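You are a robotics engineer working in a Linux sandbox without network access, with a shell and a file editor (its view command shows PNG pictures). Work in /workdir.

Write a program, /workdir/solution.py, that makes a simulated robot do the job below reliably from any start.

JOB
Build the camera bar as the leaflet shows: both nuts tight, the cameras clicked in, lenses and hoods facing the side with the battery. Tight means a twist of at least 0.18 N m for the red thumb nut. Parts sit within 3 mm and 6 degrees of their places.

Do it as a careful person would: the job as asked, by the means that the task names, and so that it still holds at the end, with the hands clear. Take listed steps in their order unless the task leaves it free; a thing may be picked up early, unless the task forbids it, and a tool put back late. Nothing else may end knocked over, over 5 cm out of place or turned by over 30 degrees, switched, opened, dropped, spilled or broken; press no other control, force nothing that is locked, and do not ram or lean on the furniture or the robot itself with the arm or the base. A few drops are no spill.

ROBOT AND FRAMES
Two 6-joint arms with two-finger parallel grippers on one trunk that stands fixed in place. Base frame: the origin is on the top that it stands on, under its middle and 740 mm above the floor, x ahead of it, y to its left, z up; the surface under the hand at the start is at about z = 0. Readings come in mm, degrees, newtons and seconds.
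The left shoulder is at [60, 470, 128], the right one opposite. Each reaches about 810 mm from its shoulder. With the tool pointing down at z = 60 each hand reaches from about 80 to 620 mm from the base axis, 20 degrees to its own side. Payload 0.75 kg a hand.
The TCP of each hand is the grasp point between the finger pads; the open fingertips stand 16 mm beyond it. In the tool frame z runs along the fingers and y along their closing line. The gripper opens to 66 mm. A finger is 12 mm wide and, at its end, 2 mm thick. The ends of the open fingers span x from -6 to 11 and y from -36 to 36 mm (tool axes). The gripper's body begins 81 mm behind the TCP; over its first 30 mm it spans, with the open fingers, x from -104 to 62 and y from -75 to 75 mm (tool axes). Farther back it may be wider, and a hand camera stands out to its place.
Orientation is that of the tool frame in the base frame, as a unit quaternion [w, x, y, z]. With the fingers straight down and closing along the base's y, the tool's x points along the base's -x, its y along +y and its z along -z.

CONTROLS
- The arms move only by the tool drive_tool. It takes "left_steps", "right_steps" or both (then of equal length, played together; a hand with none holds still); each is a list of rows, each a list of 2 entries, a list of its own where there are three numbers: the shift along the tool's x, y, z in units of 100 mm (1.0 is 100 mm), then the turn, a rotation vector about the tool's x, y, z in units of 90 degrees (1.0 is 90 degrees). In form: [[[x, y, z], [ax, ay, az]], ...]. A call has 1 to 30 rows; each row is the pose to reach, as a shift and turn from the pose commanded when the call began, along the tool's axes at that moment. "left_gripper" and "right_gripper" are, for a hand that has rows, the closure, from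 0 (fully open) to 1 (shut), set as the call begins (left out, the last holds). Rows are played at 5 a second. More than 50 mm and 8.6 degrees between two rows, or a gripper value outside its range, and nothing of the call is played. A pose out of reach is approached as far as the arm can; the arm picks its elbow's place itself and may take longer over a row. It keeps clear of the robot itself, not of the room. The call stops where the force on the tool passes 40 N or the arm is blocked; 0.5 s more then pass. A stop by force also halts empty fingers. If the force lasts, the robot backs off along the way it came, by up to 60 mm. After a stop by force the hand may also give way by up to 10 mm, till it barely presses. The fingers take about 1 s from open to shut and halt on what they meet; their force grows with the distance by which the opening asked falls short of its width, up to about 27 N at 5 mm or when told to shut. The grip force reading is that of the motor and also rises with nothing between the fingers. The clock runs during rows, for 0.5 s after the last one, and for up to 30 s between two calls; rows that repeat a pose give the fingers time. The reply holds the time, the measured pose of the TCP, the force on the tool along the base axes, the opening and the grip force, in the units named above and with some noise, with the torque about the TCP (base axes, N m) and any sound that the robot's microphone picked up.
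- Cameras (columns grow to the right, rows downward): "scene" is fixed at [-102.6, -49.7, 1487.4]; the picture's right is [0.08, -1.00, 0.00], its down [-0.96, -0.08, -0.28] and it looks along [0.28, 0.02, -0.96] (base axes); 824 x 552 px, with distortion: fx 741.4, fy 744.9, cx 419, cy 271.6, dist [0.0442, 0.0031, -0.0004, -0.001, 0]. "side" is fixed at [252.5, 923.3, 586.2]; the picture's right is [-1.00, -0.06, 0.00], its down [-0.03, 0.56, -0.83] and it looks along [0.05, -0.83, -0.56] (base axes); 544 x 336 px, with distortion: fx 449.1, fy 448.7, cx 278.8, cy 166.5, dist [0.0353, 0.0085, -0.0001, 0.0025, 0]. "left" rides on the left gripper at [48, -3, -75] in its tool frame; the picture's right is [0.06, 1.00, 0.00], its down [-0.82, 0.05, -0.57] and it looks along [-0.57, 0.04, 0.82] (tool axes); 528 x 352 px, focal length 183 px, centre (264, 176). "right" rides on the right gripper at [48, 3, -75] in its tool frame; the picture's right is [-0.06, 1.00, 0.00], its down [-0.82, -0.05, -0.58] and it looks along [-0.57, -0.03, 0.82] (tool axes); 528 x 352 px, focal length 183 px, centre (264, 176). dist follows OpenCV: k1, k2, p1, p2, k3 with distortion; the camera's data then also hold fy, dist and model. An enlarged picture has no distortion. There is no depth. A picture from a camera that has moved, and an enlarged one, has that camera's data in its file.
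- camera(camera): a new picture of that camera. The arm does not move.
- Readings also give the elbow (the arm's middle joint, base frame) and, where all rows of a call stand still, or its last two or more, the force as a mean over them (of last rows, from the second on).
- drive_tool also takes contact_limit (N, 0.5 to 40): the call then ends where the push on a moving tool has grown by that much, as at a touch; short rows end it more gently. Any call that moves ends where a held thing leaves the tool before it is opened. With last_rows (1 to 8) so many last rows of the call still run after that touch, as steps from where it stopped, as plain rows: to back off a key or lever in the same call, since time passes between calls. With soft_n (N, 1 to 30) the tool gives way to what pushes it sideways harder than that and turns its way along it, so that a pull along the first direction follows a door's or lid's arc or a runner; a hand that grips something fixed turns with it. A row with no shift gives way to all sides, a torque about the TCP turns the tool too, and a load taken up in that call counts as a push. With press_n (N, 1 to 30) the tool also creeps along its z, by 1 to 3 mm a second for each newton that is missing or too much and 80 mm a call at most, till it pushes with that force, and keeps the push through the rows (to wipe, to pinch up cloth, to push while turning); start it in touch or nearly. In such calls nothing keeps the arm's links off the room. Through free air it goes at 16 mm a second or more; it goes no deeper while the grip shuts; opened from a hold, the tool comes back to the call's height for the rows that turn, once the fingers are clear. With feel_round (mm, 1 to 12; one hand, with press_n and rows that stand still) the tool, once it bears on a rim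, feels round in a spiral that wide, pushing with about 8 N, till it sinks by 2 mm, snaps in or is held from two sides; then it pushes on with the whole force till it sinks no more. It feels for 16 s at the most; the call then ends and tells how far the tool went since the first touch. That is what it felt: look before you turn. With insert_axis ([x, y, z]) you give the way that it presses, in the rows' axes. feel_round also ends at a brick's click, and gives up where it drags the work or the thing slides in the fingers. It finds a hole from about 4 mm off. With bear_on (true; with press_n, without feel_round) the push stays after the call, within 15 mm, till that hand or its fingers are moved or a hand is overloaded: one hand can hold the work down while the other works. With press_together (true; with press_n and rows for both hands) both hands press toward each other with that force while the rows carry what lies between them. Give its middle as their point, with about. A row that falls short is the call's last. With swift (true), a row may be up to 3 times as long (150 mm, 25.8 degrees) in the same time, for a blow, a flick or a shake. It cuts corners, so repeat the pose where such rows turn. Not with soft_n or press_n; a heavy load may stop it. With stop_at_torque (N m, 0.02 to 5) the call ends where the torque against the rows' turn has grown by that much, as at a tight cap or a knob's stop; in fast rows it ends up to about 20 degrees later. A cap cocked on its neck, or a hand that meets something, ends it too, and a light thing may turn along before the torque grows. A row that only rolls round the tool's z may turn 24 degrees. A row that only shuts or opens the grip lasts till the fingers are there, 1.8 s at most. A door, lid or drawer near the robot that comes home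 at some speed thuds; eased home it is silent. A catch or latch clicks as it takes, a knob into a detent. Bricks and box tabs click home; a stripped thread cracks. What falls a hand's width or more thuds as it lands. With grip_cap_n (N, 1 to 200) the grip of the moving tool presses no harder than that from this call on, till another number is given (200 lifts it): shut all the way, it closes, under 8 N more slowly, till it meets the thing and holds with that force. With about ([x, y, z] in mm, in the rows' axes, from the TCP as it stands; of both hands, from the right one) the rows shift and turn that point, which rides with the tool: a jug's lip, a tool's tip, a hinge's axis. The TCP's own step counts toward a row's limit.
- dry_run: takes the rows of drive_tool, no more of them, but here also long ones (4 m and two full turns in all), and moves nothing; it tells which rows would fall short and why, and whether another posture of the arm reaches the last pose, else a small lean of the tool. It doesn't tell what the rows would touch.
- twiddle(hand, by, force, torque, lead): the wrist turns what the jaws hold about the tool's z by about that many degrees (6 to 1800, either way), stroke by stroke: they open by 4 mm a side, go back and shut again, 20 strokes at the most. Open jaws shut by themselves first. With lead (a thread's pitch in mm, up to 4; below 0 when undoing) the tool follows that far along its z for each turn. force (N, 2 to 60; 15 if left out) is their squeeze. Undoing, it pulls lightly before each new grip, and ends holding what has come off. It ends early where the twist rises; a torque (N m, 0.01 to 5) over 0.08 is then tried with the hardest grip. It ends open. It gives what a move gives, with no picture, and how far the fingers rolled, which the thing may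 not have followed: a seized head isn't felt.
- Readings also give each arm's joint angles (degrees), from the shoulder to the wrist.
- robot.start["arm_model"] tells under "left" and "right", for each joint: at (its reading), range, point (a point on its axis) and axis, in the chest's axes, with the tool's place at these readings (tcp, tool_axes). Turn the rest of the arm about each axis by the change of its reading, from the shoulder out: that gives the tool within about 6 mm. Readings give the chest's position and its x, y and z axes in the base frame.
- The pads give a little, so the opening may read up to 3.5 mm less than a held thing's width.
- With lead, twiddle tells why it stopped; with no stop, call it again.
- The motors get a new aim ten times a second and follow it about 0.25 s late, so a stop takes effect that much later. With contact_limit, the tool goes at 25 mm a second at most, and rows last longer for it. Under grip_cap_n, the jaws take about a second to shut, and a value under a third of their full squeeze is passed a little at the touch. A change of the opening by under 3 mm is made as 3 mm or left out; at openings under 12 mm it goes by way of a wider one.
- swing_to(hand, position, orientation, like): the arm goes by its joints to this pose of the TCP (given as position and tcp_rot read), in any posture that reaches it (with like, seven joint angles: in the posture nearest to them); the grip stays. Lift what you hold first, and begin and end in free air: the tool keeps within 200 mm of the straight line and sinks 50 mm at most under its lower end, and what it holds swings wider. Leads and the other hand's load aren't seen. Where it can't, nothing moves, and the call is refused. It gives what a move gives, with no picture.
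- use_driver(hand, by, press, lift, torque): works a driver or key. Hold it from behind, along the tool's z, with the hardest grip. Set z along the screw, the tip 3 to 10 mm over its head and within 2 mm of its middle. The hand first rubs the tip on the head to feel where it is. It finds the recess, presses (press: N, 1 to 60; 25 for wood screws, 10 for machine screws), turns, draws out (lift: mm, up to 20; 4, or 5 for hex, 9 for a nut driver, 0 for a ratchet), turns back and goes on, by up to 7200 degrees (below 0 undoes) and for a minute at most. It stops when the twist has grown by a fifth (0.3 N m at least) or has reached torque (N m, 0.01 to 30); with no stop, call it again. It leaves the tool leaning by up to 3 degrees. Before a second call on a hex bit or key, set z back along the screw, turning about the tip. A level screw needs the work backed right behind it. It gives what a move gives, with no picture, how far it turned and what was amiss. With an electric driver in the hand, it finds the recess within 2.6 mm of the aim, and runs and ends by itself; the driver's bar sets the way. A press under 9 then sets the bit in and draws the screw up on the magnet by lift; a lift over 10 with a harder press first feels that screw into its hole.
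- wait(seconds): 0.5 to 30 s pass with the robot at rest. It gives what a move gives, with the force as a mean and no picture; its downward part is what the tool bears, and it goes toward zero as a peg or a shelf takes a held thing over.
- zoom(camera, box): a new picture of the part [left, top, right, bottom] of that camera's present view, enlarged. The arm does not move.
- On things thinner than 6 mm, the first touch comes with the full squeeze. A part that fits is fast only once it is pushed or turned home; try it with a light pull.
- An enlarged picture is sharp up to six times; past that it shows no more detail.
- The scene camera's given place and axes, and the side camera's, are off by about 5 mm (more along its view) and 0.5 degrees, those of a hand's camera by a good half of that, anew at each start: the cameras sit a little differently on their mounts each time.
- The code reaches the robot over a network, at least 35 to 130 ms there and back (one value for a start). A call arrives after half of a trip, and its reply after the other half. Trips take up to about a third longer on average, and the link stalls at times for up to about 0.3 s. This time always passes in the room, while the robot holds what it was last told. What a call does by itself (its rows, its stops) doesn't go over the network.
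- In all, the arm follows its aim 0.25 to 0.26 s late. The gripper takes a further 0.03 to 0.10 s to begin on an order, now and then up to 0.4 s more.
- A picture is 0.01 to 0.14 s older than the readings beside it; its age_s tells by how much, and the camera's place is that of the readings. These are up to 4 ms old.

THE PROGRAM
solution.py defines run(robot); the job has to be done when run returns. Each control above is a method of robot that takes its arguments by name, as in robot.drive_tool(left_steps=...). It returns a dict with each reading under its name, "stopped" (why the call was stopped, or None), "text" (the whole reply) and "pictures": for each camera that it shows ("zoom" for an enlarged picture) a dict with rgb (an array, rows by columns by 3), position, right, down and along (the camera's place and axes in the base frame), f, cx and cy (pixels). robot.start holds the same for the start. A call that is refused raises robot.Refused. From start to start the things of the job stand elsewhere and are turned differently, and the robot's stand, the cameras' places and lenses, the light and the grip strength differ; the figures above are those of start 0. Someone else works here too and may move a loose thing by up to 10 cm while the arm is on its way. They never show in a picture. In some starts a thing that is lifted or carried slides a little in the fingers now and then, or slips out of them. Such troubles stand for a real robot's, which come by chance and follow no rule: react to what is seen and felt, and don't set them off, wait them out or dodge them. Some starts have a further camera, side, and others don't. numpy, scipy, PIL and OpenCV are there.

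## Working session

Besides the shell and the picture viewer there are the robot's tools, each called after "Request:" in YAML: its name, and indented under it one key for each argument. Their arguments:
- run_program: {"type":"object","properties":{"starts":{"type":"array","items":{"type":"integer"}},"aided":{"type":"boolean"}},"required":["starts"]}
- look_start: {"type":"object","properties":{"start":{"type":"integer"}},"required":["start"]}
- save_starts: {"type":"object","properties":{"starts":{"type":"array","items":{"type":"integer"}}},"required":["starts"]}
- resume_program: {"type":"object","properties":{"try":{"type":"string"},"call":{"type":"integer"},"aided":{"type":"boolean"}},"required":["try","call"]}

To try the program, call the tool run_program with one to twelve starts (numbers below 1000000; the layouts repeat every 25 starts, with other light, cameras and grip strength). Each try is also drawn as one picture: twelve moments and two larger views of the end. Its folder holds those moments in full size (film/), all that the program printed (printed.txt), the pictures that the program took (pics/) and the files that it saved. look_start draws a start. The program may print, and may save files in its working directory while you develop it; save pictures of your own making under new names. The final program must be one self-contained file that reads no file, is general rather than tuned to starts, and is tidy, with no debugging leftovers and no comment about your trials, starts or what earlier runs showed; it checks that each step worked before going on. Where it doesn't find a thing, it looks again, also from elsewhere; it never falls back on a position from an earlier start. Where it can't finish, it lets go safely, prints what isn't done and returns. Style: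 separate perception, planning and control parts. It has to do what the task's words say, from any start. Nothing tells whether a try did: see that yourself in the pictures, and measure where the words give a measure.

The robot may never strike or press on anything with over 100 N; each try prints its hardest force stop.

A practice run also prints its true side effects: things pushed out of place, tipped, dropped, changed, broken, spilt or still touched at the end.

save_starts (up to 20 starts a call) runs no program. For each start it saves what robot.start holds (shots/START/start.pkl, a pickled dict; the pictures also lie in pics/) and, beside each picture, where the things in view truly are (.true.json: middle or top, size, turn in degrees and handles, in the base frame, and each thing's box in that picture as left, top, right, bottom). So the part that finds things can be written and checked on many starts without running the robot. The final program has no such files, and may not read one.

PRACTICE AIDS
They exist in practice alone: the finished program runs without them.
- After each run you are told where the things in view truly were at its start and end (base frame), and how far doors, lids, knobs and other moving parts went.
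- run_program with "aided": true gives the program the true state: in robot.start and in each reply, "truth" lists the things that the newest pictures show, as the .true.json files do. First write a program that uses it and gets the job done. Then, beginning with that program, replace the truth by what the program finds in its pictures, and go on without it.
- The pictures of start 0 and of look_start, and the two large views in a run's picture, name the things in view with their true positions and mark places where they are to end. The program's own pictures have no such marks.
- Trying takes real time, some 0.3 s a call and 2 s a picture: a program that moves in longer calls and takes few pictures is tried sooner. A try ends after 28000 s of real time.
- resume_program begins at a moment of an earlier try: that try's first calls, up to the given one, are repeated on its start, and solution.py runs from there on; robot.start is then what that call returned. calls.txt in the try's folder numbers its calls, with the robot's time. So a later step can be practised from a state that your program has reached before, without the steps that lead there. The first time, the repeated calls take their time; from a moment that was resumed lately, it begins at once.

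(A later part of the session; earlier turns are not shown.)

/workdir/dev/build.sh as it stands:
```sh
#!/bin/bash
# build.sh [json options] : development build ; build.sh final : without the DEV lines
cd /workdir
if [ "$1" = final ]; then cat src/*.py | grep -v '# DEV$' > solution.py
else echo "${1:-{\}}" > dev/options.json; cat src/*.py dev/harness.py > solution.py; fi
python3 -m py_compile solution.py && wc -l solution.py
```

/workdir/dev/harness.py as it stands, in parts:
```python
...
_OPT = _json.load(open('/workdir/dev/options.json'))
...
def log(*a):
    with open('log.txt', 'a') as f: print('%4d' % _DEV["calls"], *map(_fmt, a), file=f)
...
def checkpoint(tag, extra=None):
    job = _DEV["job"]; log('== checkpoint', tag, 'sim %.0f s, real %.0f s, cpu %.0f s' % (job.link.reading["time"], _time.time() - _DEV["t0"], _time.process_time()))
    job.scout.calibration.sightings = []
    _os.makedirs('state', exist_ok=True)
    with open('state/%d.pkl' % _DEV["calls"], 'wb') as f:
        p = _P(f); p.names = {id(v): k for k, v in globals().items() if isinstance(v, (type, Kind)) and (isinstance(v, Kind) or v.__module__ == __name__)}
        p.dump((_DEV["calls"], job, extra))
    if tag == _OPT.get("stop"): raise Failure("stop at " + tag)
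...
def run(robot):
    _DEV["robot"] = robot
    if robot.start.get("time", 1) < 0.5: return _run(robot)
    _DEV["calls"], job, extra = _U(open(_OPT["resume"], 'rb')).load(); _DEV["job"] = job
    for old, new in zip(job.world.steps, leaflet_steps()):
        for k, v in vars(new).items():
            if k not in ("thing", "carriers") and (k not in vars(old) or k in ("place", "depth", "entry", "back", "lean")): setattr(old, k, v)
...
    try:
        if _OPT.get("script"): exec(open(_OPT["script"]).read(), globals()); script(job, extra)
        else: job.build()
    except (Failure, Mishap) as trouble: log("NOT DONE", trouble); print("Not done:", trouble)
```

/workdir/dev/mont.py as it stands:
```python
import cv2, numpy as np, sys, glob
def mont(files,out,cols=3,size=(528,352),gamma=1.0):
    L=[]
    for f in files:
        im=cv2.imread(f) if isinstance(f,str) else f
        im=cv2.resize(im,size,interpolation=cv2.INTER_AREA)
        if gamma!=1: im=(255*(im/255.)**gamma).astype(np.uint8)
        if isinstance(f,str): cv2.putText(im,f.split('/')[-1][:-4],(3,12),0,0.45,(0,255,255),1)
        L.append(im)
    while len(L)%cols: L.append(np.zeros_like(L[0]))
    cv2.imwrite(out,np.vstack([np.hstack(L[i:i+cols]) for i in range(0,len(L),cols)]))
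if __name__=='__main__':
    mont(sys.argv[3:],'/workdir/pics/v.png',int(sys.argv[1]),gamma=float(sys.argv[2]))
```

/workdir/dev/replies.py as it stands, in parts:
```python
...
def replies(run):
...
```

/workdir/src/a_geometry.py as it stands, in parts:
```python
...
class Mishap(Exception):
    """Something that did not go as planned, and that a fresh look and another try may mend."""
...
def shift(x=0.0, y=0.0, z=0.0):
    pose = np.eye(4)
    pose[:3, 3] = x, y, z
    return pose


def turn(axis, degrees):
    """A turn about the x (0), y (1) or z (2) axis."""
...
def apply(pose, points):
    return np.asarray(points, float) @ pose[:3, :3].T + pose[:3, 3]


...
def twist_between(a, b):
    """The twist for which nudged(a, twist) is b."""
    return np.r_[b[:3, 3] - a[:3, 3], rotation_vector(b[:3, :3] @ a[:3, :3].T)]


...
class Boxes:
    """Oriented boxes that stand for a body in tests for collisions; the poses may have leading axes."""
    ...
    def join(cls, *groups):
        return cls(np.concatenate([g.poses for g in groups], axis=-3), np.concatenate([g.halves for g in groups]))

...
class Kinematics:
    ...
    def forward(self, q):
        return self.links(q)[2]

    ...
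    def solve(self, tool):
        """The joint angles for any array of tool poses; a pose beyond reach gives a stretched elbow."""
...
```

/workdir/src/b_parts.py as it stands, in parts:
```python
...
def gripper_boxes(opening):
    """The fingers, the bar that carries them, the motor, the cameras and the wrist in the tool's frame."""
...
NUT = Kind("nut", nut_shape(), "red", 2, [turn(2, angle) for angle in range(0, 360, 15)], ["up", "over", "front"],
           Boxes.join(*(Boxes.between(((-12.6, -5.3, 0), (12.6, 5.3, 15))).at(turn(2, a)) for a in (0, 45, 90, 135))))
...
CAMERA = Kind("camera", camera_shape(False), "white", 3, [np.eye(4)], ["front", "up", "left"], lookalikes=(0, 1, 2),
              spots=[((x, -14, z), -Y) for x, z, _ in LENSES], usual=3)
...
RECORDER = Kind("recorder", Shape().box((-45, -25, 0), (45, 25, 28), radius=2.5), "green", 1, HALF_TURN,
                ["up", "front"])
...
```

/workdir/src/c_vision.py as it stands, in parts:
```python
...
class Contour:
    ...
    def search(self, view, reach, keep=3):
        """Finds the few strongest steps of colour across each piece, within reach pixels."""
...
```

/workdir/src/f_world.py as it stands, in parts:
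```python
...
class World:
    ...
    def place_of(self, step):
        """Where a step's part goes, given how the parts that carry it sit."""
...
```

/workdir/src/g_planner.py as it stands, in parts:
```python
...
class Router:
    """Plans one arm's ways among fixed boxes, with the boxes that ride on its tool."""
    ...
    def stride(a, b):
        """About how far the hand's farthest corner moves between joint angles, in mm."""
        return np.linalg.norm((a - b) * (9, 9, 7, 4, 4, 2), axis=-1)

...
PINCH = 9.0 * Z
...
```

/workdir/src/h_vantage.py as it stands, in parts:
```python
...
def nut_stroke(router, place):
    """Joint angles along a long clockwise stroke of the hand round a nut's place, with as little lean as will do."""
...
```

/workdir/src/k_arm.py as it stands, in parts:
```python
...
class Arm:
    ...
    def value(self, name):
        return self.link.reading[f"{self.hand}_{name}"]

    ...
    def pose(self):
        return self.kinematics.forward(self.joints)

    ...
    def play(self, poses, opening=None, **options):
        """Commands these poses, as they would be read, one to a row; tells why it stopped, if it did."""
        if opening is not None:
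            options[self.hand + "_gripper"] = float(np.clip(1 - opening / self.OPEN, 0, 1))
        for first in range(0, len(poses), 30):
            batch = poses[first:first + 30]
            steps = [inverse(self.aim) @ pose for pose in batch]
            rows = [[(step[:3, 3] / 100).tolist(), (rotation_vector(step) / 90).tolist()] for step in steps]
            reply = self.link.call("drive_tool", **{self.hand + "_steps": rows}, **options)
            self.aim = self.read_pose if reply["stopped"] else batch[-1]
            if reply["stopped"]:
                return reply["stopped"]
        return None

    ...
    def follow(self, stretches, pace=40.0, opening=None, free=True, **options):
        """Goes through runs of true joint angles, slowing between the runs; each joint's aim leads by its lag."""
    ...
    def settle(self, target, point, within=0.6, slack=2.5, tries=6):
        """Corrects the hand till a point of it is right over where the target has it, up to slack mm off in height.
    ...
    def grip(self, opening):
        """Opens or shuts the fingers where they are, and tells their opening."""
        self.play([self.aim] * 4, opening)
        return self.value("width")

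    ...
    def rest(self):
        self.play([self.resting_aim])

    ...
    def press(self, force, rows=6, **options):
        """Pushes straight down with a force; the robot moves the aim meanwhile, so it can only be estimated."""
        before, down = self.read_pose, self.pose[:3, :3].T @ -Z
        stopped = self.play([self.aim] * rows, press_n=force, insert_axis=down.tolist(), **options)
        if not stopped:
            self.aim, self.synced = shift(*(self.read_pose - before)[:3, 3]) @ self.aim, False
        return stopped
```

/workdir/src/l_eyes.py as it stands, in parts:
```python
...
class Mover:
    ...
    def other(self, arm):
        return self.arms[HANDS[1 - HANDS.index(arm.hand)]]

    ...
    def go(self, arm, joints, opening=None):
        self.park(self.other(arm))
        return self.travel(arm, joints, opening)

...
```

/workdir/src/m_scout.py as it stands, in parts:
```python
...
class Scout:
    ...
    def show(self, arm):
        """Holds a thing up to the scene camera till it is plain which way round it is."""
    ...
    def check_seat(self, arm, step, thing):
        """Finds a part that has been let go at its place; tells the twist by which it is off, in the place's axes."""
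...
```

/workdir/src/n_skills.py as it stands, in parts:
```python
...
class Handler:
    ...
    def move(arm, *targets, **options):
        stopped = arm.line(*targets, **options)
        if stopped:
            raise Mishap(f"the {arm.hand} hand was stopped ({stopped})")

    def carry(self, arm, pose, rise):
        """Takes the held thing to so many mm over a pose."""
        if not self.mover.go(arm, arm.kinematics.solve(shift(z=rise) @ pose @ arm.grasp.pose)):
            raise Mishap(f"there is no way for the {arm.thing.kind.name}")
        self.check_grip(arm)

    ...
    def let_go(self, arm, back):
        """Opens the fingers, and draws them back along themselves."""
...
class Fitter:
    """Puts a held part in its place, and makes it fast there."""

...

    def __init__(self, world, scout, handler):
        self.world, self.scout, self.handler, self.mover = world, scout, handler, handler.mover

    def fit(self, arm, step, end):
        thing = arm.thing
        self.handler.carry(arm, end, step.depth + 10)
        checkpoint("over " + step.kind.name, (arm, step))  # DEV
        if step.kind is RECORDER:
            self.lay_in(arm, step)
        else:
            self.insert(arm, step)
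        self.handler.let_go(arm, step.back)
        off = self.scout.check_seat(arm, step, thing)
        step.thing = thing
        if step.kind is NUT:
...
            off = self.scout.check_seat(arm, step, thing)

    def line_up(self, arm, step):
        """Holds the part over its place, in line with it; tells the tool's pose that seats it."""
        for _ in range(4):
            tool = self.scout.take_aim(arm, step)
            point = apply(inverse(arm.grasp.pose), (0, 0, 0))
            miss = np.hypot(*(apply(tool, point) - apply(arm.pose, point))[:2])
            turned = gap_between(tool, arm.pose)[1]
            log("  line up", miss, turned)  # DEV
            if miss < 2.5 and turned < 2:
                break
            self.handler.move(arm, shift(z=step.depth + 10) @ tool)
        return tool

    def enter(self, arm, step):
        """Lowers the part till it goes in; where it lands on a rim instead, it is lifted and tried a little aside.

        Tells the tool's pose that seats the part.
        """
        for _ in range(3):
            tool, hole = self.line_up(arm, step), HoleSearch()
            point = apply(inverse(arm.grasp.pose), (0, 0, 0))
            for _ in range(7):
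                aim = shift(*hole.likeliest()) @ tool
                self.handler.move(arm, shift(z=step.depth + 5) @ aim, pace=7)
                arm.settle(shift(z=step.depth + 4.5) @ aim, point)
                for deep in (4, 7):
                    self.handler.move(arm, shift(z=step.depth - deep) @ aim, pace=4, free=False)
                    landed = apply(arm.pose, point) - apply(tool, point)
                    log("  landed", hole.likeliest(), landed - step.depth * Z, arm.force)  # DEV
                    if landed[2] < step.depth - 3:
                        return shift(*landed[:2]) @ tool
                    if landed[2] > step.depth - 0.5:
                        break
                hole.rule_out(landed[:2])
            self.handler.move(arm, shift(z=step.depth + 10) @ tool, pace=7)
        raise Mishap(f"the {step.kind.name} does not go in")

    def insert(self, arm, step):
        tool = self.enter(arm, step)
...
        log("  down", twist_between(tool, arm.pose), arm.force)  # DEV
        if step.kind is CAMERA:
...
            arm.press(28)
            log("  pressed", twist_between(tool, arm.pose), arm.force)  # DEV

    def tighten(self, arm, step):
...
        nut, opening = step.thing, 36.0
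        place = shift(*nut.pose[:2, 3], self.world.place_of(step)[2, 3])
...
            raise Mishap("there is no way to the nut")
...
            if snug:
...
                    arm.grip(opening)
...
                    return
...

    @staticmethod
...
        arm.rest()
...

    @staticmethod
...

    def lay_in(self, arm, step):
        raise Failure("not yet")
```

```bash
cd /workdir; python3 - <<'E'
s=open('src/n_skills.py').read()
i=s.index('    def insert('); j=s.index('    def lay_in(')
s=s[:i]+'''    def insert(self, arm, step):
        tool = self.enter(arm, step)
        self.handler.move(arm, shift(z=4 if step.kind is NUT else -4) @ tool, pace=5, free=False)
        log("  down", twist_between(tool, arm.pose), arm.force)  # DEV
        if step.kind is CAMERA:
            checkpoint("camera in", (arm, step, tool))  # DEV
            arm.press(28)
            log("  pressed", twist_between(tool, arm.pose), arm.force)  # DEV

    def tighten(self, arm, step):
        """Runs a nut down its stud, stroke by stroke, and pulls it tight."""
        nut, opening = step.thing, 36.0
        place = shift(*nut.pose[:2, 3], self.world.place_of(step)[2, 3])
        obstacles = Boxes.join(self.world.obstacles(nut), self.mover.other(arm).body)
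        stroke = nut_stroke(Router(arm.kinematics, gripper_boxes(opening), obstacles), place)
        log("  stroke", len(stroke))  # DEV
        if len(stroke) < 4 or not self.mover.go(arm, arm.kinematics.solve(arm.kinematics.forward(stroke[0]) @ shift(z=-30)), opening):
            raise Mishap("there is no way to the nut")
        self.handler.move(arm, arm.kinematics.forward(stroke[0]), pace=7)
        for _ in range(360 // len(stroke)):
            self.grip_nut(arm, stroke[0])
            snug = arm.follow([stroke[1:] - stroke[0] + arm.joints], 48.0, free=False, stop_at_torque=0.12)
            log("  turned", arm.value("width"), twist_between(arm.kinematics.forward(stroke[0]), arm.pose), snug)  # DEV
            self.wind_back(arm, stroke, len(stroke) // 2 - 1 if snug else 0, opening)
            if snug:
                self.grip_nut(arm, stroke[len(stroke) // 2 - 1])
                if self.pull_tight(arm):
                    arm.grip(opening)
                    self.handler.move(arm, arm.pose @ shift(z=-30))
                    return
                self.wind_back(arm, stroke, 0, opening)
        raise Mishap("the nut does not get tight")

    @staticmethod
    def grip_nut(arm, joints):
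        arm.settle(arm.kinematics.forward(joints), PINCH, 1.0, 1.8, 3)
        arm.rest()
        if abs(arm.grip(0.0) - 24) > 3.5:
            raise Mishap("the fingers did not shut on the nut")

    @staticmethod
    def wind_back(arm, stroke, index, opening):
        """Opens the fingers and takes them back along a stroke to one of its poses."""
        arm.grip(opening)
        here = int(Router.stride(stroke, arm.joints).argmin())
        way = stroke[np.linspace(here, index, abs(here - index) + 1).astype(int)] - stroke[here] + arm.joints
        if arm.follow([way], 60.0):
            raise Mishap("the hand met something beside the nut")

    def pull_tight(self, arm):
        """Rolls the hand on in small steps; tells whether the twist has become enough."""
        twists = [0.0]
        for _ in range(14):
            arm.play([arm.aim @ turn(2, 3)] * 3)
            twists.append(-arm.pose[:3, 2] @ arm.value("ft_torque"))
            if np.mean(twists[-2:]) > self.TIGHT:
                break
        log("  twists", np.array(twists))  # DEV
        return np.mean(twists[-2:]) > self.TIGHT

'''+s[j:]
i=s.index('    def fit('); j=s.index('    def line_up(')
s=s[:i]+'''    def fit(self, arm, step, end):
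        thing = arm.thing
        self.handler.carry(arm, end, step.depth + 10)
        checkpoint("over " + step.kind.name, (arm, step))  # DEV
        if step.kind is RECORDER:
            self.lay_in(arm, step)
        else:
            self.insert(arm, step)
        self.handler.let_go(arm, step.back)
        off = self.scout.check_seat(arm, step, thing)
        step.thing = thing
        if step.kind is NUT:
            self.tighten(arm, step)
            off = self.scout.check_seat(arm, step, thing)

'''+s[j:]
s=s.replace('''    """Puts a held part in its place, and makes it fast there."""
''','''    """Puts a held part in its place, and makes it fast there."""

    TIGHT = 0.34
''')
open('src/n_skills.py','w').write(s)
s=open('dev/harness.py').read()
s=s.replace('''    try:
        if _OPT.get("script")''','''    job.fitter.mover = job.mover
    try:
        if _OPT.get("script")''')
open('dev/harness.py','w').write(s)
E
cat > dev/show.sh <<'E'
#!/bin/bash
# dev/show.sh [run prefix] [lines]
d=$(ls -d /workdir/runs/${1:-}* | tail -1); echo $d
grep -v -E "neighbour|found|spots|travel|settle|  red |  foot |carrier 0.00${3:+|$3}" $d/log.txt | sed 's/; the commanded pose is now the measured one//; s/stopped in row/row/' | cut -c1-170 | tail -${2:-70}
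E
chmod +x dev/show.sh
dev/build.sh '{"resume":"/workdir/runs/012_start3/state/189.pkl","pictures":true}'
```

```text
2421 solution.py
```

Request:
resume_program:
  try: "012_start3"
  call: 189

```text
start 3: the program ran to its end; ended at 994 s after 312 calls; force stops 0; side effects: cb nut1 is still touched; picture: runs/020_start3/film.png
truly, at the start (base frame, mm): camera bar foot middle [316.0, -76.0, 20.0], turned -172.0 degrees; upright middle [390.0, 365.0, 67.0], turned -90.0 degrees; upright middle [390.0, 300.0, 67.0], turned -90.0 degrees; camera rail middle [462.0, 265.0, 15.0], turned -90.0 degrees; camera cradle middle [126.0, 46.0, 10.0], turned -82.0 degrees; sun hood middle [163.0, -299.0, 14.0], turned 107.0 degrees; camera cradle middle [435.0, -457.0, 14.0], turned -168.0 degrees; sun hood middle [365.0, -345.0, 18.0], turned -90.0 degrees; camera cradle middle [73.0, -250.0, 10.0], turned -146.0 degrees; sun hood middle [271.0, -358.0, 18.0], turned 166.0 degrees; bar battery middle [287.0, 370.0, 36.0], turned -106.0 degrees; green recorder middle [256.0, 204.0, 18.0], turned -92.0 degrees; red thumb nut middle [355.0, 213.0, 12.0], turned -161.0 degrees; red thumb nut middle [214.0, 452.0, 8.0], turned -39.0 degrees; bar camera middle [560.0, -419.0, 14.0], turned -134.0 degrees; bar camera middle [454.0, -309.0, 18.0], turned -21.0 degrees
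truly, at the end (base frame, mm): camera bar foot middle [316.0, -76.0, 20.0], turned -172.0 degrees; upright middle [266.0, -120.0, 77.0], turned -172.0 degrees; upright middle [377.0, -104.0, 77.0], turned 96.0 degrees; camera rail middle [322.0, -112.0, 125.0], turned 9.0 degrees; camera cradle middle [126.0, 46.0, 10.0], turned -82.0 degrees; sun hood middle [163.0, -299.0, 14.0], turned 107.0 degrees; camera cradle middle [435.0, -457.0, 14.0], turned -168.0 degrees; sun hood middle [365.0, -345.0, 18.0], turned -90.0 degrees; camera cradle middle [73.0, -250.0, 10.0], turned -146.0 degrees; sun hood middle [271.0, -358.0, 18.0], turned 166.0 degrees; bar battery middle [287.0, 370.0, 36.0], turned -106.0 degrees; green recorder middle [256.0, 204.0, 18.0], turned -92.0 degrees; red thumb nut middle [377.0, -104.0, 133.0], turned 84.0 degrees; red thumb nut middle [267.0, -121.0, 163.0], turned 77.0 degrees; bar camera middle [560.0, -419.0, 14.0], turned -134.0 degrees; bar camera middle [454.0, -309.0, 18.0], turned -21.0 degrees
Not done: the nut does not go in
```

```bash
cd /workdir; dev/show.sh "" 130 'inspect|held|build'
```

```text
/workdir/runs/020_start3
 189 == checkpoint nut sim 348 s, real 0 s, cpu 0 s
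 189   plan nut [208.14 451.22 7.5] left cost 3.7 relay tilt 14/14 end [210 40 0] w 25.5
 189   plan nut [349.93 213.49 11.5] left cost 3.0 relay tilt 0/0 end [210 40 0] w 25.5
 194   plan nut [350.23 212.79 12.57] left cost 3.1 relay tilt 0/0 end [210 40 0] w 25.5
 200   grip 23.00 25.50 [-0.34 -0.25 -0.54 0.09 -0.01 -0.15]
 213   plan nut [211.76 41.1 8.62] right cost 0.0 last tilt 0/0 end [373 -103 126] w 25.5
 217   plan nut [211.86 40.38 7.96] right cost 0.1 last tilt 0/0 end [373 -103 126] w 25.5
 224   grip 23.70 25.50 [-0.72 -1.23 -1.26 -0.18 0.11 0]
 228 == checkpoint over nut sim 442 s, real 107 s, cpu 21 s
 230   line up 0.83 1.06
 234   landed [0 0] [1.82 1.91 -1.17] [5.2 5.1 14.6]
 235   landed [0 0] [1.9 1.8 -1.24] [-1.4 -1.3 8.8]
 237   landed [0 0] [0.07 0.51 -3.81] [0.9 1.9 3]
 238   down [0.73 0.84 6.48 0.27 -0.5 -0.18] [0.5 0 5.1]
 242   seat 0.72 47.97 [-1.02 -0.73 7.78 -1.7 -1.42 1.17]
 242   stroke 33
 250   turned 23.50 [-0.18 0.51 -0.7 0.22 -0.11 40.28] None
 257   turned 23.00 [-1.18 0.27 0.18 0.13 0.04 39.96] None
 267   turned 23.00 [-1.08 0.72 -1.35 -0.16 0.35 40.35] None
 274   turned 23.50 [-1.28 0.92 -0.15 -0.24 0.14 40.14] None
 281   turned 23.90 [-1.15 1.05 0.33 -0.24 -0.01 40.69] None
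 288   turned 24.20 [-1.53 1.52 0.97 -0.25 -0.13 40.88] None
 297     ! drive_tool row 7 (right hand): the torque grew by the amount asked []
 297   turned 24.40 [-0.97 0.66 0.2 -0.01 0.04 101.52] row 7 (right hand): the torque grew by the amount asked
 309   twists [0 0.21 0.24 0.29 0.3 0.38]
 313   seat 0.64 46.30 [-0.59 -0.5 3.3 0.74 -1 -0.72]
 313 == checkpoint nut sim 682 s, real 417 s, cpu 23 s
 313   plan nut [208.14 451.22 7.5] left cost 3.7 relay tilt 14/14 end [210 40 0] w 25.5
 317   plan nut [209.04 451.47 8.11] left cost 3.9 relay tilt 15/14 end [210 40 0] w 25.5
 323   grip 24.80 25.50 [-0.36 0.69 -0.06 -0.06 -0.11 -0.03]
 336   plan nut [210.73 38.63 8.22] right cost 0.0 last tilt 0/0 end [261 -120 126] w 25.5
 340   plan nut [210.47 38.56 8.32] right cost 0.1 last tilt 0/0 end [261 -120 126] w 25.5
 347   grip 24.40 25.50 [-2.57 -3.54 2.42 -0.33 -0.49 0.82]
 350   plan nut [201.27 38.58 50.35] right cost 0.2 last tilt -/0 end [261 -120 126] w 25.5
 351 == checkpoint over nut sim 766 s, real 514 s, cpu 39 s
 353   carrier 0.25 0.79 [0.04 0.13 -0 -0.01 0 -0.01]
 353   line up 0.78 1.78
 361   landed [0 0] [0.43 0.65 3.01] [-0.4 1.5 2.3]
 365   landed [-0.4 -0.8] [0.05 -0.7 0.78] [-1 -1 1.9]
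 371   landed [-1.2 0.4] [-0.89 0.01 2.31] [0.4 1.8 2.3]
 379   landed [1.6 -0.4] [1.79 -0.51 2.76] [0.3 0.4 2.8]
 387   landed [-0.8 1.6] [-0.41 0.91 1.2] [0.4 2.1 2.7]
 395   landed [-0.4 -2] [0.1 -3.11 0.63] [1.1 1.3 3.3]
 403   landed [-1.6 -1.2] [-1.36 -1.8 2] [1.6 1.2 2.6]
 406   carrier 0.28 0.91 [-0.07 -0.15 0 0.04 -0.02 -0]
 406   line up 0.55 1.12
 414   landed [0 0] [0.65 -0.57 1.22] [0.3 1.8 2.2]
 416   landed [-0.8 0.4] [-0.95 0.38 1.86] [0.4 1.4 3.7]
 424   landed [0.8 1.2] [0.8 1.22 2.62] [0.4 0.4 2.8]
 427   landed [-0.8 -1.2] [-0.22 -0.67 -0.33] [2.2 3.5 3.2]
 430   landed [-1.2 -1.6] [0.03 -0.91 0.75] [3 4.7 11.8]
 438   landed [-0.8 1.6] [-0.61 1.25 2.11] [-0.1 1.7 4]
 446   landed [2 0] [2.19 -1.01 1.01] [1.4 1.3 1.9]
 449   carrier 0.24 0.81 [0.11 0.43 -0 -0.03 0.01 -0.04]
 449   line up 1.21 1.36
 457   landed [0 0] [0.05 0.25 2.61] [0.7 1 3]
 465   landed [0 -1.2] [0.05 -1.19 0.91] [-0.9 -1.2 1.6]
 473   landed [-1.2 0.4] [-1.08 0.07 0.28] [-0.7 -0.3 1]
 481   landed [1.6 0.4] [1.86 0.13 2.99] [0.8 0 2.8]
 489   landed [0 1.6] [0.91 1.81 1.74] [1.1 0.5 2.1]
 492   landed [-1.2 1.6] [-1.15 1.87 1.21] [0.1 -0.5 -0.2]
 500   landed [-1.6 -1.2] [-1.14 -1.46 3.09] [0.3 1.4 3.2]
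 501 NOT DONE the nut does not go in
```

```bash
cd /workdir; cat > dev/lagfit.py <<'E'
import numpy as np,glob,sys
np.set_printoptions(precision=3,suppress=True,linewidth=200)
def feats(q):
    s=np.radians(q[:,1]); e=np.radians(q[:,1]+q[:,2]-90)
    up=300*np.sin(s)+59.55*np.cos(s); fo=300*np.cos(e)
    p=np.radians(q[:,4]); r=np.radians(q[:,3])
    ha=200*(np.cos(e)*np.cos(p)-np.sin(e)*np.sin(p)*np.cos(r))
    return up/100,fo/100,ha/100
if __name__=='__main__':
  for f in sys.argv[1:]:
    d=np.loadtxt(f).reshape(-1,18)
    q,m,l=d[:,:6],d[:,6:12],d[:,12:]
    up,fo,ha=feats(q)
    for k in range(len(d)):
        if np.abs(m[k,1:3]).max()>0.25: print(np.r_[up[k],fo[k],ha[k]].round(2),m[k,1:5].round(1),l[k,1:5].round(2))
E
python3 dev/lagfit.py runs/020_start3/lags.txt | awk 'NR%2==0' | head -70; grep -A14 '^ 35[3-9]' runs/020_start3/log.txt | grep settle | head -20
```

```text
[1.07 2.8  0.05] [15.9 68.1 -0.7 37.6] [-0.17  0.28 -0.   -0.07]
[1.43 2.44 0.06] [ 1.5  0.9  0.  -2.5] [-0.13  0.31  0.21 -0.58]
[1.8  2.74 0.08] [ 8.4 -8.9 -0.1  0.9] [-0.09 -0.82  0.12 -0.02]
[1.92 2.61 0.08] [ 0.6  0.  -0.2 -0.6] [ 0.21 -0.18  0.02 -0.56]
[0.27 1.41 1.67] [-29.1 -53.4   0.6 -36.7] [-1.34 -0.23  0.33 -0.5 ]
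[2.43 2.94 0.04] [ 0.5  1.7  0.1 -2.4] [-0.42  0.34 -0.   -0.53]
[2.5  2.85 0.03] [-0.1  0.3  0.  -0.3] [-2.25 -0.22 -0.02 -0.1 ]
[2.45 2.92 0.  ] [-0.6 -1.1  0.   1.7] [-2.8  -0.58  0.    0.02]
[1.86 3.   0.02] [0.3 0.1 0.9 0.1] [-0.22 -0.16  0.14 -0.02]
[1.89 3.   0.03] [ 0.  -2.3  0.   2.2] [-2.5  -0.55  0.11 -0.08]
[1.83 2.99 0.07] [ 0.3  2.4 -0.1 -2.5] [ 0.08 -0.23 -0.23  0.15]
[1.85 2.99 0.05] [0.1 0.3 0.  0.1] [-0.19  0.11  0.1   0.06]
[0.33 1.43 1.66] [-29.  -28.2   0.6 -60.6] [-1.83  1.34 -8.54 -0.34]
[-0.28  2.41 -0.44] [ 1.6  2.  -0.2 -3.2] [ 0.5   0.18 -0.41 -0.36]
[ 0.01  2.02 -0.45] [0.5 0.1 0.  0. ] [ 0.35  0.05 -0.21 -0.14]
[0.37 1.47 1.69] [ 0.9  2.2 -9.3  0. ] [-0.47  1.91 -7.01 -0.63]
[1.78 2.5  0.27] [ 1.3  0.6 -0.5 -2.2] [-0.04 -0.28 -0.45 -0.1 ]
[1.59 2.64 0.27] [-1.5 -0.5  0.4  2. ] [-2.23 -1.22 -0.03  0.44]
[2.28 2.99 0.06] [43.2 21.9 -7.6 55.8] [ 1.88 -2.01  0.35  1.02]
[2.44 2.86 0.07] [ 0.9  1.1  0.  -2.1] [ 1.61 -1.29  0.86  0.49]
[2.45 2.84 0.03] [ 1.1 -1.6  0.8  0.7] [ 1.38 -1.93  0.72  0.66]
[1.04 2.97 0.11] [-2.1  4.8  0.  -2.7] [-0.64 -0.34  0.15 -0.01]
[1.08 2.96 0.06] [1.1 0.2 0.1 0.2] [ 1.05 -0.28  0.21 -0.03]
[1.09 2.96 0.08] [0.6 0.2 0.  0. ] [ 1.02 -0.26  0.23  0.06]
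[1.09 2.96 0.07] [ 0.5  0.   0.  -0.2] [ 0.98 -0.3   0.3  -0.18]
[1.09 2.96 0.07] [ 0.4 -0.9 -0.1  1.6] [ 0.72 -0.84 -0.02  0.2 ]
[1.09 2.96 0.07] [ 0.4 -1.4  0.1  1.7] [ 0.85 -1.08  0.23  0.51]
[1.09 2.96 0.07] [ 0.4 -0.  -0.1  0.1] [ 0.86 -0.69  0.08  0.11]
[1.09 2.96 0.07] [0.4 0.  0.2 0.1] [ 0.81 -0.42  0.44  0.48]
[1.09 2.96 0.07] [0.5 0.  0.1 0. ] [ 0.96 -0.78  0.07  0.22]
[1.1  2.96 0.07] [0.5 0.  0.3 0. ] [ 0.88 -0.39  0.39  0.13]
[1.1  2.96 0.07] [ 0.5  0.1 -0.2 -0.1] [ 0.89 -0.29  0.22 -0.06]
[1.1  2.96 0.08] [ 0.5 -1.1  0.1  1.3] [ 0.9  -1.19  0.31  0.73]
[1.1  2.96 0.08] [ 0.5 -0.1  0.   0.2] [ 0.89 -1.04  0.31  0.71]
[1.1  2.96 0.06] [0.5 0.  0.  0.2] [ 0.88 -0.7   0.22  0.02]
[1.1  2.96 0.07] [ 0.4  0.2  0.1 -0.1] [ 0.85 -0.12  0.41 -0.05]
[1.06 2.96 0.07] [ 1.2  0.1 -0.1  0. ] [ 1.2  -0.33 -0.03  0.39]
[1.06 2.96 0.08] [0.7 0.2 0.3 0.1] [ 1.1  -0.08  0.34  0.34]
[1.06 2.96 0.07] [ 0.7  0.1  0.  -0.1] [ 1.07 -0.14  0.26 -0.11]
[1.07 2.96 0.07] [ 0.6 -1.6  0.3  1.8] [ 1.02 -1.11  0.34  0.54]
[1.07 2.96 0.07] [ 0.6  0.  -0.3 -0.1] [ 1.02 -0.96  0.01 -0.06]
[1.07 2.96 0.07] [ 0.5 -0.   0.2  0.1] [ 0.96 -0.95  0.24  0.41]
[1.07 2.96 0.07] [ 0.5 -0.1  0.   0. ] [ 0.95 -1.02  0.29  0.02]
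[1.08 2.96 0.07] [ 0.9  1.   0.1 -1. ] [ 1.2  -0.26  0.34  0.08]
[1.08 2.96 0.08] [ 0.8 -0.  -0.1  0. ] [ 1.19 -0.72 -0.07 -0.  ]
[1.09 2.96 0.06] [ 0.7 -0.2  0.1  0.2] [ 1.   -0.75  0.34  0.1 ]
[1.09 2.96 0.06] [ 0.6  0.1  0.  -0.2] [ 1.   -0.16  0.25 -0.1 ]
[1.1  2.96 0.07] [ 0.8 -1.7 -0.2  1.7] [ 1.18 -1.29 -0.08  0.63]
[1.1  2.97 0.07] [ 0.7  0.   0.  -0.2] [ 1.18 -0.75 -0.   -0.2 ]
[1.1  2.96 0.07] [ 0.7 -0.5  0.1  0.5] [ 1.16 -1.26  0.09  0.53]
[1.1  2.96 0.07] [ 0.7  0.4 -0.1 -0.5] [ 1.08 -0.32 -0.05  0.  ]
[1.1  2.96 0.05] [ 0.  -1.   0.2  1.6] [ 0.79 -0.89  0.01  0.4 ]
[1.1  2.96 0.06] [ 0.6 -0.2  0.3  0.2] [ 1.   -0.86  0.22  0.25]
[1.1  2.96 0.06] [ 0.6  0.1 -0.1 -0.1] [ 0.98 -0.22 -0.01 -0.06]
[1.1  2.96 0.06] [0.5 0.1 0.  0. ] [ 0.97 -0.26  0.29 -0.01]
[1.11 2.96 0.07] [ 0.5 -1.2  0.   1.5] [ 0.91 -1.16  0.24  0.69]
[1.11 2.96 0.06] [ 0.5 -0.1  0.   0.2] [ 0.89 -1.08  0.23  0.58]
[1.11 2.96 0.07] [ 0.5 -0.   0.   0.1] [ 0.91 -1.07  0.24  0.67]
[1.11 2.96 0.05] [0.5 0.  0.  0.1] [ 0.89 -0.22  0.12  0.38]
[1.03 2.97 0.1 ] [-0.1  0.6 -1.2 -1. ] [-0.55 -0.34  0.02 -0.11]
[1.07 2.97 0.1 ] [ 0.8 -0.1  0.   0. ] [ 1.14 -0.82  0.12  0.02]
[1.07 2.96 0.09] [0.6 0.2 0.2 0. ] [ 1.11 -0.31  0.3   0.2 ]
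[1.07 2.96 0.08] [ 0.6  0.2  0.  -0.4] [ 1.04 -0.09  0.21 -0.2 ]
[1.07 2.96 0.07] [ 0.4  0.  -0.2 -0.1] [ 0.82 -1.06 -0.06 -0.12]
[1.08 2.96 0.07] [0.4 0.1 0.  0.1] [ 0.79 -0.38  0.22  0.46]
[1.08 2.96 0.08] [ 0.5  0.3 -0.1  0.2] [ 0.92 -0.06 -0.02  0.33]
[1.08 2.96 0.08] [0.5 0.  0.1 0. ] [ 0.92 -0.33  0.08  0.1 ]
[1.08 2.96 0.07] [ 0.4  0.1 -0.2  0. ] [ 0.84 -0.14  0.1   0.37]
[1.08 2.96 0.09] [ 0.7 -0.1  0.   0.1] [ 1.09 -1.08  0.23  0.54]
[1.08 2.96 0.08] [ 0.7  0.  -0.1 -0.2] [ 1.09 -0.25  0.05 -0.1 ]
 354    settle [-2.01 -0.17 -8.67 -1.18 0.84 -0.28]
 355    settle [0.29 1.5 -5.36 -0.23 0.16 -0.54]
 356    settle [0.14 -0.61 -4.85 -0.58 0.39 -0.46]
 357    settle [-0.69 -0.18 -4.75 -0.64 0.42 -0.54]
 358    settle [0.34 0.64 -4.12 -0.35 0.23 -0.51]
 359    settle [-0.13 0.92 -4.02 -0.29 0.29 -0.14]
 362    settle [-1.7 0.32 -3.8 -0.15 0.58 -0.71]
 363    settle [0.08 -0.53 -1.99 -0.33 0.32 -0.68]
 364    settle [0.26 -0.09 -1.78 -0.24 0.25 -0.56]
 366    settle [0.08 -0.55 -3.24 -0.52 0.27 -0.4]
 367    settle [-0.7 0.33 -2.89 -0.48 0.19 -0.47]
 368    settle [-1.44 0.37 -4.81 -0.23 0.61 -0.33]
 369    settle [-0.63 -0.19 -2.67 -0.35 0.46 -0.33]
 370    settle [-0.44 0 -2.38 -0.36 0.36 -0.35]
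 372    settle [0.67 -0.24 -3.67 -0.39 0.35 -0.07]
 373    settle [0.49 -0.4 -5.08 -0.63 0.03 -0.61]
 374    settle [-1.35 0.8 -3.52 -0.26 0.55 -0.66]
```

```bash
cd /workdir; python3 - <<'E'
import re
t=open('runs/020_start3/replies.txt').read().split('\n')
for a,b in zip(t[::2],t[1::2]):
    parts=[p for p in b.strip().split(' | ') if not p.startswith(('left_','right_','chest','time','left joints','right joints'))]
    n=int(a.split()[0])
    if a.split()[1] in('camera','zoom'): continue
    if parts or 308<n<345 or 205<n<216: print(a[:90],re.search(r'time: \S+',b).group(0),re.findall(r'_joint angles: (\[.*?\])',b),parts)
E
```

```text
208 drive_tool {}  time: 398.6 ['[70.2, 27.3, 0.0, 91.8, 1.0, 58.8, -80.4]', '[8.3, -5.8, 0.0, 34.3, -1.7, 28.1, -0.9]'] []
209 drive_tool {}  time: 400.4 ['[70.0, 27.6, 0.0, 91.8, 1.4, 58.3, -80.9]', '[8.3, -5.8, 0.0, 34.3, -1.7, 28.1, -0.9]'] []
210 drive_tool {'left_gripper': 0.4772727272727273}  time: 402.9 ['[70.0, 27.7, 0.0, 91.7, 1.3, 58.5, -80.9]', '[8.3, -5.8, 0.0, 34.3, -1.7, 28.1, -0.9]'] []
211 drive_tool {}  time: 405.5 ['[69.8, 24.2, 0.0, 88.5, 1.4, 65.2, -81.0]', '[8.3, -5.8, 0.0, 34.3, -1.7, 28.1, -0.9]'] []
214 drive_tool {}  time: 415.0 ['[7.5, -6.2, 0.0, 34.3, 1.0, 28.5, -0.6]', '[8.3, -5.9, 0.0, 34.3, -1.7, 28.0, -0.9]'] []
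215 drive_tool {'right_gripper': 0.4772727272727273}  time: 421.6 ['[7.4, -6.4, 0.0, 34.3, 1.0, 28.4, -0.6]', '[74.7, 40.2, 0.0, 54.6, -3.6, 85.1, 132.2]'] []
297 drive_tool {'stop_at_torque': 0.12}  time: 658.6 ['[7.3, -7.3, 0.0, 34.3, 1.0, 28.3, -0.5]', '[51.0, 25.9, 0.0, 69.5, -3.4, 83.3, 98.5]'] ['stopped in row 7 (right hand): the torque grew by the amount asked; the commanded pose is now the measured one']
309 drive_tool {}  time: 677.7 ['[7.3, -7.3, 0.0, 34.3, 1.0, 28.3, -0.5]', '[50.9, 25.8, 0.0, 69.4, -3.4, 83.1, 2.1]'] []
310 drive_tool {'right_gripper': 0.4545454545454546}  time: 679.4 ['[7.3, -7.3, 0.0, 34.3, 1.0, 28.3, -0.5]', '[50.8, 25.8, 0.0, 69.1, -3.3, 83.2, 3.1]'] []
311 drive_tool {}  time: 681.6 ['[7.3, -7.3, 0.0, 34.3, 1.0, 28.3, -0.5]', '[50.9, 24.4, 0.0, 63.8, -3.3, 88.6, 3.3]'] []
314 drive_tool {}  time: 691.8 ['[7.3, -7.3, 0.0, 34.3, 1.0, 28.3, -0.5]', '[4.2, -5.1, 0.0, 33.5, 5.9, 27.9, -3.7]'] []
315 drive_tool {'left_gripper': 0.4772727272727273}  time: 697.9 ['[4.0, -20.0, 0.0, 136.7, 2.1, 75.4, 4.0]', '[4.1, -5.3, 0.0, 33.7, 5.9, 27.8, -3.7]'] []
318 drive_tool {'left_gripper': 0.4772727272727273}  time: 704.5 ['[4.0, -16.4, 0.0, 143.0, 2.3, 66.0, 4.3]', '[4.0, -5.4, 0.0, 33.5, 6.4, 27.9, -4.0]'] []
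321 drive_tool {}  time: 707.7 ['[3.9, -11.4, 0.0, 148.6, 3.1, 55.5, 4.6]', '[4.0, -5.4, 0.0, 33.5, 6.4, 27.9, -4.0]'] []
322 drive_tool {}  time: 708.9 ['[4.0, -11.1, 0.0, 148.8, 3.1, 55.5, 4.7]', '[4.0, -5.4, 0.0, 33.4, 6.4, 27.9, -4.0]'] []
323 drive_tool {'left_gripper': 1.0}  time: 710.5 ['[4.0, -11.1, 0.0, 148.8, 3.1, 55.4, 4.8]', '[3.9, -5.4, 0.0, 33.4, 6.6, 28.0, -4.1]'] []
324 drive_tool {}  time: 713.2 ['[3.3, -18.2, 0.0, 145.8, 2.8, 64.6, 5.0]', '[3.9, -5.5, 0.0, 33.4, 6.6, 28.0, -4.1]'] []
327 drive_tool {}  time: 715.4 ['[3.3, -18.2, 0.0, 145.7, 2.8, 64.6, 5.0]', '[5.3, -4.3, 0.0, 33.7, 4.2, 28.2, -2.7]'] []
328 drive_tool {}  time: 720.7 ['[63.3, 21.6, 0.0, 97.5, 20.4, 54.9, 97.7]', '[5.3, -4.2, 0.0, 33.8, 4.2, 28.2, -2.7]'] []
331 drive_tool {}  time: 723.1 ['[63.3, 24.4, 0.0, 99.3, 21.1, 50.3, 95.9]', '[5.3, -4.2, 0.0, 33.9, 4.2, 28.2, -2.7]'] []
332 drive_tool {}  time: 725.0 ['[63.3, 24.5, 0.0, 99.3, 21.4, 49.5, 95.7]', '[5.4, -4.2, 0.0, 33.9, 4.1, 28.2, -2.7]'] []
333 drive_tool {'left_gripper': 0.4772727272727273}  time: 727.0 ['[63.3, 24.5, 0.0, 99.2, 21.4, 49.5, 95.7]', '[5.4, -4.2, 0.0, 33.9, 4.1, 28.2, -2.7]'] []
334 drive_tool {}  time: 729.4 ['[61.6, 20.2, 0.0, 98.2, 19.9, 55.2, 96.8]', '[5.4, -4.1, 0.0, 33.9, 4.1, 28.2, -2.7]'] []
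337 drive_tool {}  time: 738.6 ['[7.7, -5.3, 0.0, 34.0, 1.0, 28.9, -0.8]', '[5.4, -4.1, 0.0, 34.0, 4.1, 28.2, -2.7]'] []
338 drive_tool {'right_gripper': 0.4772727272727273}  time: 745.3 ['[7.6, -5.4, 0.0, 33.8, 1.0, 28.9, -0.8]', '[75.5, 36.9, 0.0, 58.4, -4.6, 83.0, -16.7]'] []
341 drive_tool {'right_gripper': 0.4772727272727273}  time: 750.3 ['[7.6, -5.5, 0.0, 33.7, 1.0, 28.8, -0.8]', '[75.4, 39.2, 0.0, 62.6, -4.4, 76.1, -15.9]'] []
344 drive_tool {}  time: 753.5 ['[7.6, -5.6, 0.0, 33.7, 1.0, 28.8, -0.8]', '[75.3, 41.7, 0.0, 66.1, -4.6, 70.1, -16.4]'] []
```

```bash
cd /workdir; python3 - <<'E'
def sub(path,a,b):
    s=open(path).read(); assert a in s,(path,a); open(path,'w').write(s.replace(a,b,1))
sub('src/k_arm.py','''            self.aim = self.read_pose if reply["stopped"] else batch[-1]
            if reply["stopped"]:
                return reply["stopped"]
''','''            self.aim = batch[-1]
            if reply["stopped"]:
                self.aim, self.synced = self.read_pose, False
                return reply["stopped"]
''')
sub('dev/harness.py','''    job.fitter.mover = job.mover
''','''    job.fitter.mover = job.mover
    for arm in job.arms.values(): arm.synced = False
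''')
sub('src/n_skills.py','''                    if landed[2] > step.depth - 0.5:
                        break
''','')
sub('src/n_skills.py','''                for deep in (4, 7):
                    self.handler.move(arm, shift(z=step.depth - deep) @ aim, pace=4, free=False)
                    landed = apply(arm.pose, point) - apply(tool, point)
''','''                for deep in (4, 7):
                    self.handler.move(arm, shift(z=step.depth - deep) @ aim, pace=4, free=False)
                    landed = apply(arm.pose, point) - apply(tool, point)
''')
E
dev/build.sh '{"resume":"/workdir/runs/020_start3/state/313.pkl","pictures":true}'
```

```text
2421 solution.py
```

Request:
resume_program:
  try: "020_start3"
  call: 313

```text
start 3: the program ran to its end; ended at 1203 s after 241 calls; force stops 0; side effects: cb camera0 is still touched; picture: runs/021_start3/film.png
truly, at the start (base frame, mm): camera bar foot middle [316.0, -76.0, 20.0], turned -172.0 degrees; upright middle [390.0, 365.0, 67.0], turned -90.0 degrees; upright middle [390.0, 300.0, 67.0], turned -90.0 degrees; camera rail middle [462.0, 265.0, 15.0], turned -90.0 degrees; camera cradle middle [126.0, 46.0, 10.0], turned -82.0 degrees; sun hood middle [163.0, -299.0, 14.0], turned 107.0 degrees; camera cradle middle [435.0, -457.0, 14.0], turned -168.0 degrees; sun hood middle [365.0, -345.0, 18.0], turned -90.0 degrees; camera cradle middle [73.0, -250.0, 10.0], turned -146.0 degrees; sun hood middle [271.0, -358.0, 18.0], turned 166.0 degrees; bar battery middle [287.0, 370.0, 36.0], turned -106.0 degrees; green recorder middle [256.0, 204.0, 18.0], turned -92.0 degrees; red thumb nut middle [355.0, 213.0, 12.0], turned -161.0 degrees; red thumb nut middle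 [214.0, 452.0, 8.0], turned -39.0 degrees; bar camera middle [560.0, -419.0, 14.0], turned -134.0 degrees; bar camera middle [454.0, -309.0, 18.0], turned -21.0 degrees
truly, at the end (base frame, mm): camera bar foot middle [316.0, -76.0, 20.0], turned -172.0 degrees; upright middle [266.0, -120.0, 77.0], turned -174.0 degrees; upright middle [377.0, -104.0, 77.0], turned 96.0 degrees; camera rail middle [322.0, -112.0, 124.0], turned 9.0 degrees; camera cradle middle [431.0, -95.0, 136.0], turned 9.0 degrees; sun hood middle [163.0, -299.0, 14.0], turned 107.0 degrees; camera cradle middle [214.0, -128.0, 136.0], turned 8.0 degrees; sun hood middle [365.0, -345.0, 18.0], turned -90.0 degrees; camera cradle middle [322.0, -112.0, 136.0], turned 9.0 degrees; sun hood middle [271.0, -358.0, 18.0], turned 166.0 degrees; bar battery middle [287.0, 370.0, 36.0], turned -106.0 degrees; green recorder middle [256.0, 204.0, 18.0], turned -92.0 degrees; red thumb nut middle [377.0, -104.0, 133.0], turned 84.0 degrees; red thumb nut middle [266.0, -120.0, 133.0], turned 7.0 degrees; bar camera middle [559.0, -418.0, 44.0], turned -134.0 degrees; bar camera middle [454.0, -309.0, 18.0], turned -21.0 degrees
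Not done: it is not plain which way round the camera is
```

```bash
cd /workdir; dev/show.sh "" 130 'inspect|held|build|turned'
```

```text
/workdir/runs/021_start3
 313 == checkpoint nut sim 682 s, real 375 s, cpu 1 s
 313   plan nut [208.14 451.22 7.5] left cost 3.7 relay tilt 14/14 end [210 40 0] w 25.5
 319   plan nut [208.86 451.27 8.09] left cost 3.9 relay tilt 15/14 end [210 40 0] w 25.5
 325   grip 24.60 25.50 [-0.11 -0.45 -0.78 0.09 -0.1 -0.09]
 337   plan nut [210.49 38.45 7.45] right cost 0.0 last tilt 0/0 end [261 -120 126] w 25.5
 342   plan nut [210.28 38.17 7.95] right cost 0.2 last tilt 0/0 end [261 -120 126] w 25.5
 349   grip 23.20 25.50 [0.64 -0.05 -0.43 0.02 -0.16 -0.29]
 353 == checkpoint over nut sim 765 s, real 476 s, cpu 16 s
 355   carrier 0.38 1.66 [0.01 0.2 -0 -0.01 -0 0.08]
 355   line up 1.10 0.77
 357   landed [0 0] [-0.08 0.61 -0.63] [0.3 1.6 7.4]
 358   landed [0 0] [-0.39 -0.25 -5.48] [0 1.9 3.5]
 359   down [-0.61 -0.27 5.65 0.05 0.07 0.03] [-0.7 2 8.1]
 363   seat 0.70 47.22 [-1.26 0.05 7.04 -0.53 -0.56 0.45]
 363   stroke 33
 417     ! drive_tool row 7 (right hand): the torque grew by the amount asked []
 430   twists [0 0.21 0.29 0.27 0.32 0.32 0.39]
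 434   seat 0.68 45.45 [-0.56 0.06 1.39 1.51 -1.13 -0.06]
 434 == checkpoint cradle sim 1004 s, real 805 s, cpu 18 s
 434   plan cradle [69.15 -250.66 10.01] right cost 0.1 last tilt 4/5 end [427 -96 126] w 34.8
 434   plan cradle [121.79 45.24 9.87] right cost 0.0 last tilt 0/1 end [427 -96 126] w 34.8
 434   plan cradle [432.29 -457.74 14.01] right cost 3.4 relay tilt 0/0 end [390 -420 4] w 58.8
 438   plan cradle [121.76 45.27 9.91] right cost 0.0 last tilt 0/1 end [427 -96 126] w 34.8
 443   grip 34.30 34.80 [-0.65 0.33 -0.58 -0.25 -0.14 0.16]
 447 == checkpoint over cradle sim 1027 s, real 830 s, cpu 22 s
 449   carrier 0.70 37.85 [-0.41 -0.2 0.07 0 -0.04 0.14]
 449   line up 0.77 1.33
 457   landed [0 0] [0.8 -0.09 2.6] [7.3 7.7 7.3]
 458   landed [0 0] [1.69 0.05 2.14] [-2.2 -5.4 10.6]
 466   landed [-0.4 0] [-1.68 0.36 0.28] [5.6 8.8 5.3]
 467   landed [-0.4 0] [-1.23 -0.4 -6.59] [0 2.6 10.7]
 468   down [0.17 0.06 2.08 0.29 -0.27 -0.14] [4.5 2.9 18.7]
 472   seat 0.80 215.70 [0.04 0.9 3.1 2.01 0.6 -0.11]
 472 == checkpoint cradle sim 1063 s, real 887 s, cpu 23 s
 472   plan cradle [69.15 -250.66 10.01] right cost 0.1 last tilt 4/4 end [319 -111 125] w 34.8
 472   plan cradle [432.29 -457.74 14.01] right cost 3.4 relay tilt 0/0 end [390 -420 4] w 58.8
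 475   plan cradle [69.74 -250.56 10.39] right cost 0.2 last tilt 5/4 end [319 -111 125] w 34.8
 481   grip 34.30 34.80 [0.18 0.26 0.21 0.19 0.03 0.2]
 486 == checkpoint over cradle sim 1094 s, real 922 s, cpu 28 s
 488   carrier 0.74 39.25 [0.44 0.02 0.15 -0.04 0.05 0.1]
 488   line up 2.61 0.63
 491   carrier 0.67 49.67 [-0.25 -0.09 0.12 -0.03 0.06 -0.08]
 491   line up 3.21 0.73
 494   carrier 0.78 37.23 [-0.11 -0.08 0.07 -0.02 -0.02 -0.01]
 494   line up 0.46 0.29
 499   landed [0 0] [-0.13 -0.41 -2.46] [5 7.5 1.2]
 500   landed [0 0] [-0.85 0.07 -7.7] [-0.7 -0.1 4.1]
 501   down [-0.26 0.16 0.08 0.07 -0.1 -0.07] [3.6 6.9 2.7]
 505   seat 0.79 199.76 [-0.32 -0.3 -0.01 0.8 0.17 0.28]
 505 == checkpoint cradle sim 1117 s, real 955 s, cpu 30 s
 505   plan cradle [432.29 -457.74 14.01] right cost 3.4 relay tilt 0/0 end [390 -420 4] w 58.8
 508   plan cradle [432.56 -456.92 14.08] right cost 4.0 last tilt 10/9 end [209 -128 126] w 34.8
 511   plan cradle [432.21 -456.88 13.87] right cost 2.8 last tilt 4/4 end [209 -128 126] w 34.8
 517   grip 34.30 34.80 [1.05 -0.08 -0.31 0.06 0.07 -0.18]
 522 == checkpoint over cradle sim 1149 s, real 986 s, cpu 33 s
 524   carrier 0.80 20.44 [0.05 -0.13 0.03 -0.02 0.07 -0.11]
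 524   line up 3.37 0.75
 527   carrier 0.82 31.68 [-0.07 -0.13 -0.02 -0.01 -0.08 -0.13]
 527   line up 1.20 0.18
 535   landed [0 0] [-0.9 0.31 -3.14] [-2 1.5 13.7]
 536   down [-0.61 -0.15 -0.49 -0.07 0.09 -0.44] [-1.8 -3.2 13.6]
 540   seat 0.82 219.28 [0.05 -0.13 0.36 1.9 0.37 -0.69]
 540 == checkpoint camera sim 1170 s, real 1013 s, cpu 36 s
 540   plan camera [319.66 -541.96 14.01] right cost 8.3 relay tilt 0/0 end [361 -260 18] w 52
 540   plan camera [558.52 -419.47 13.99] right cost 7.3 relay tilt 29/59 end [110 -140 0] w 52
 540   plan camera [450.95 -309.11 18.01] right cost 7.8 relay tilt 30/59 end [110 -140 0] w 52
 544   plan camera [558.16 -418.1 14.12] right cost 7.4 relay tilt 29/59 end [110 -140 0] w 52
 551   grip 51.10 52.00 [-0.6 0.28 -2.14 -0.04 0.13 0.14]
 554 NOT DONE it is not plain which way round the camera is
```

```bash
cd /workdir; ls runs/021_start3/dbg | tail -22 | tr '\n' ' '; python3 dev/mont.py 3 1 runs/021_start3/dbg/{0449_aim,0472_seat,0505_seat,0540_seat,0544_see,0554_held}.jpg; grep -A12 '^ 551' runs/021_start3/log.txt
```

```text
0438_see.jpg 0441_see.jpg 0446_held.jpg 0449_aim.jpg 0472_seat.jpg 0475_see.jpg 0478_see.jpg 0484_held.jpg 0488_aim.jpg 0491_aim.jpg 0494_aim.jpg 0505_seat.jpg 0508_see.jpg 0511_see.jpg 0514_see.jpg 0520_held.jpg 0524_aim.jpg 0527_aim.jpg 0540_seat.jpg 0544_see.jpg 0547_see.jpg 0554_held.jpg  551   grip 51.10 52.00 [-0.6 0.28 -2.14 -0.04 0.13 0.14]
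 554   held 0.86 90.36 [0.66 0.1 0.1 0.14 0.2 0.01]
 554 NOT DONE it is not plain which way round the camera is
```

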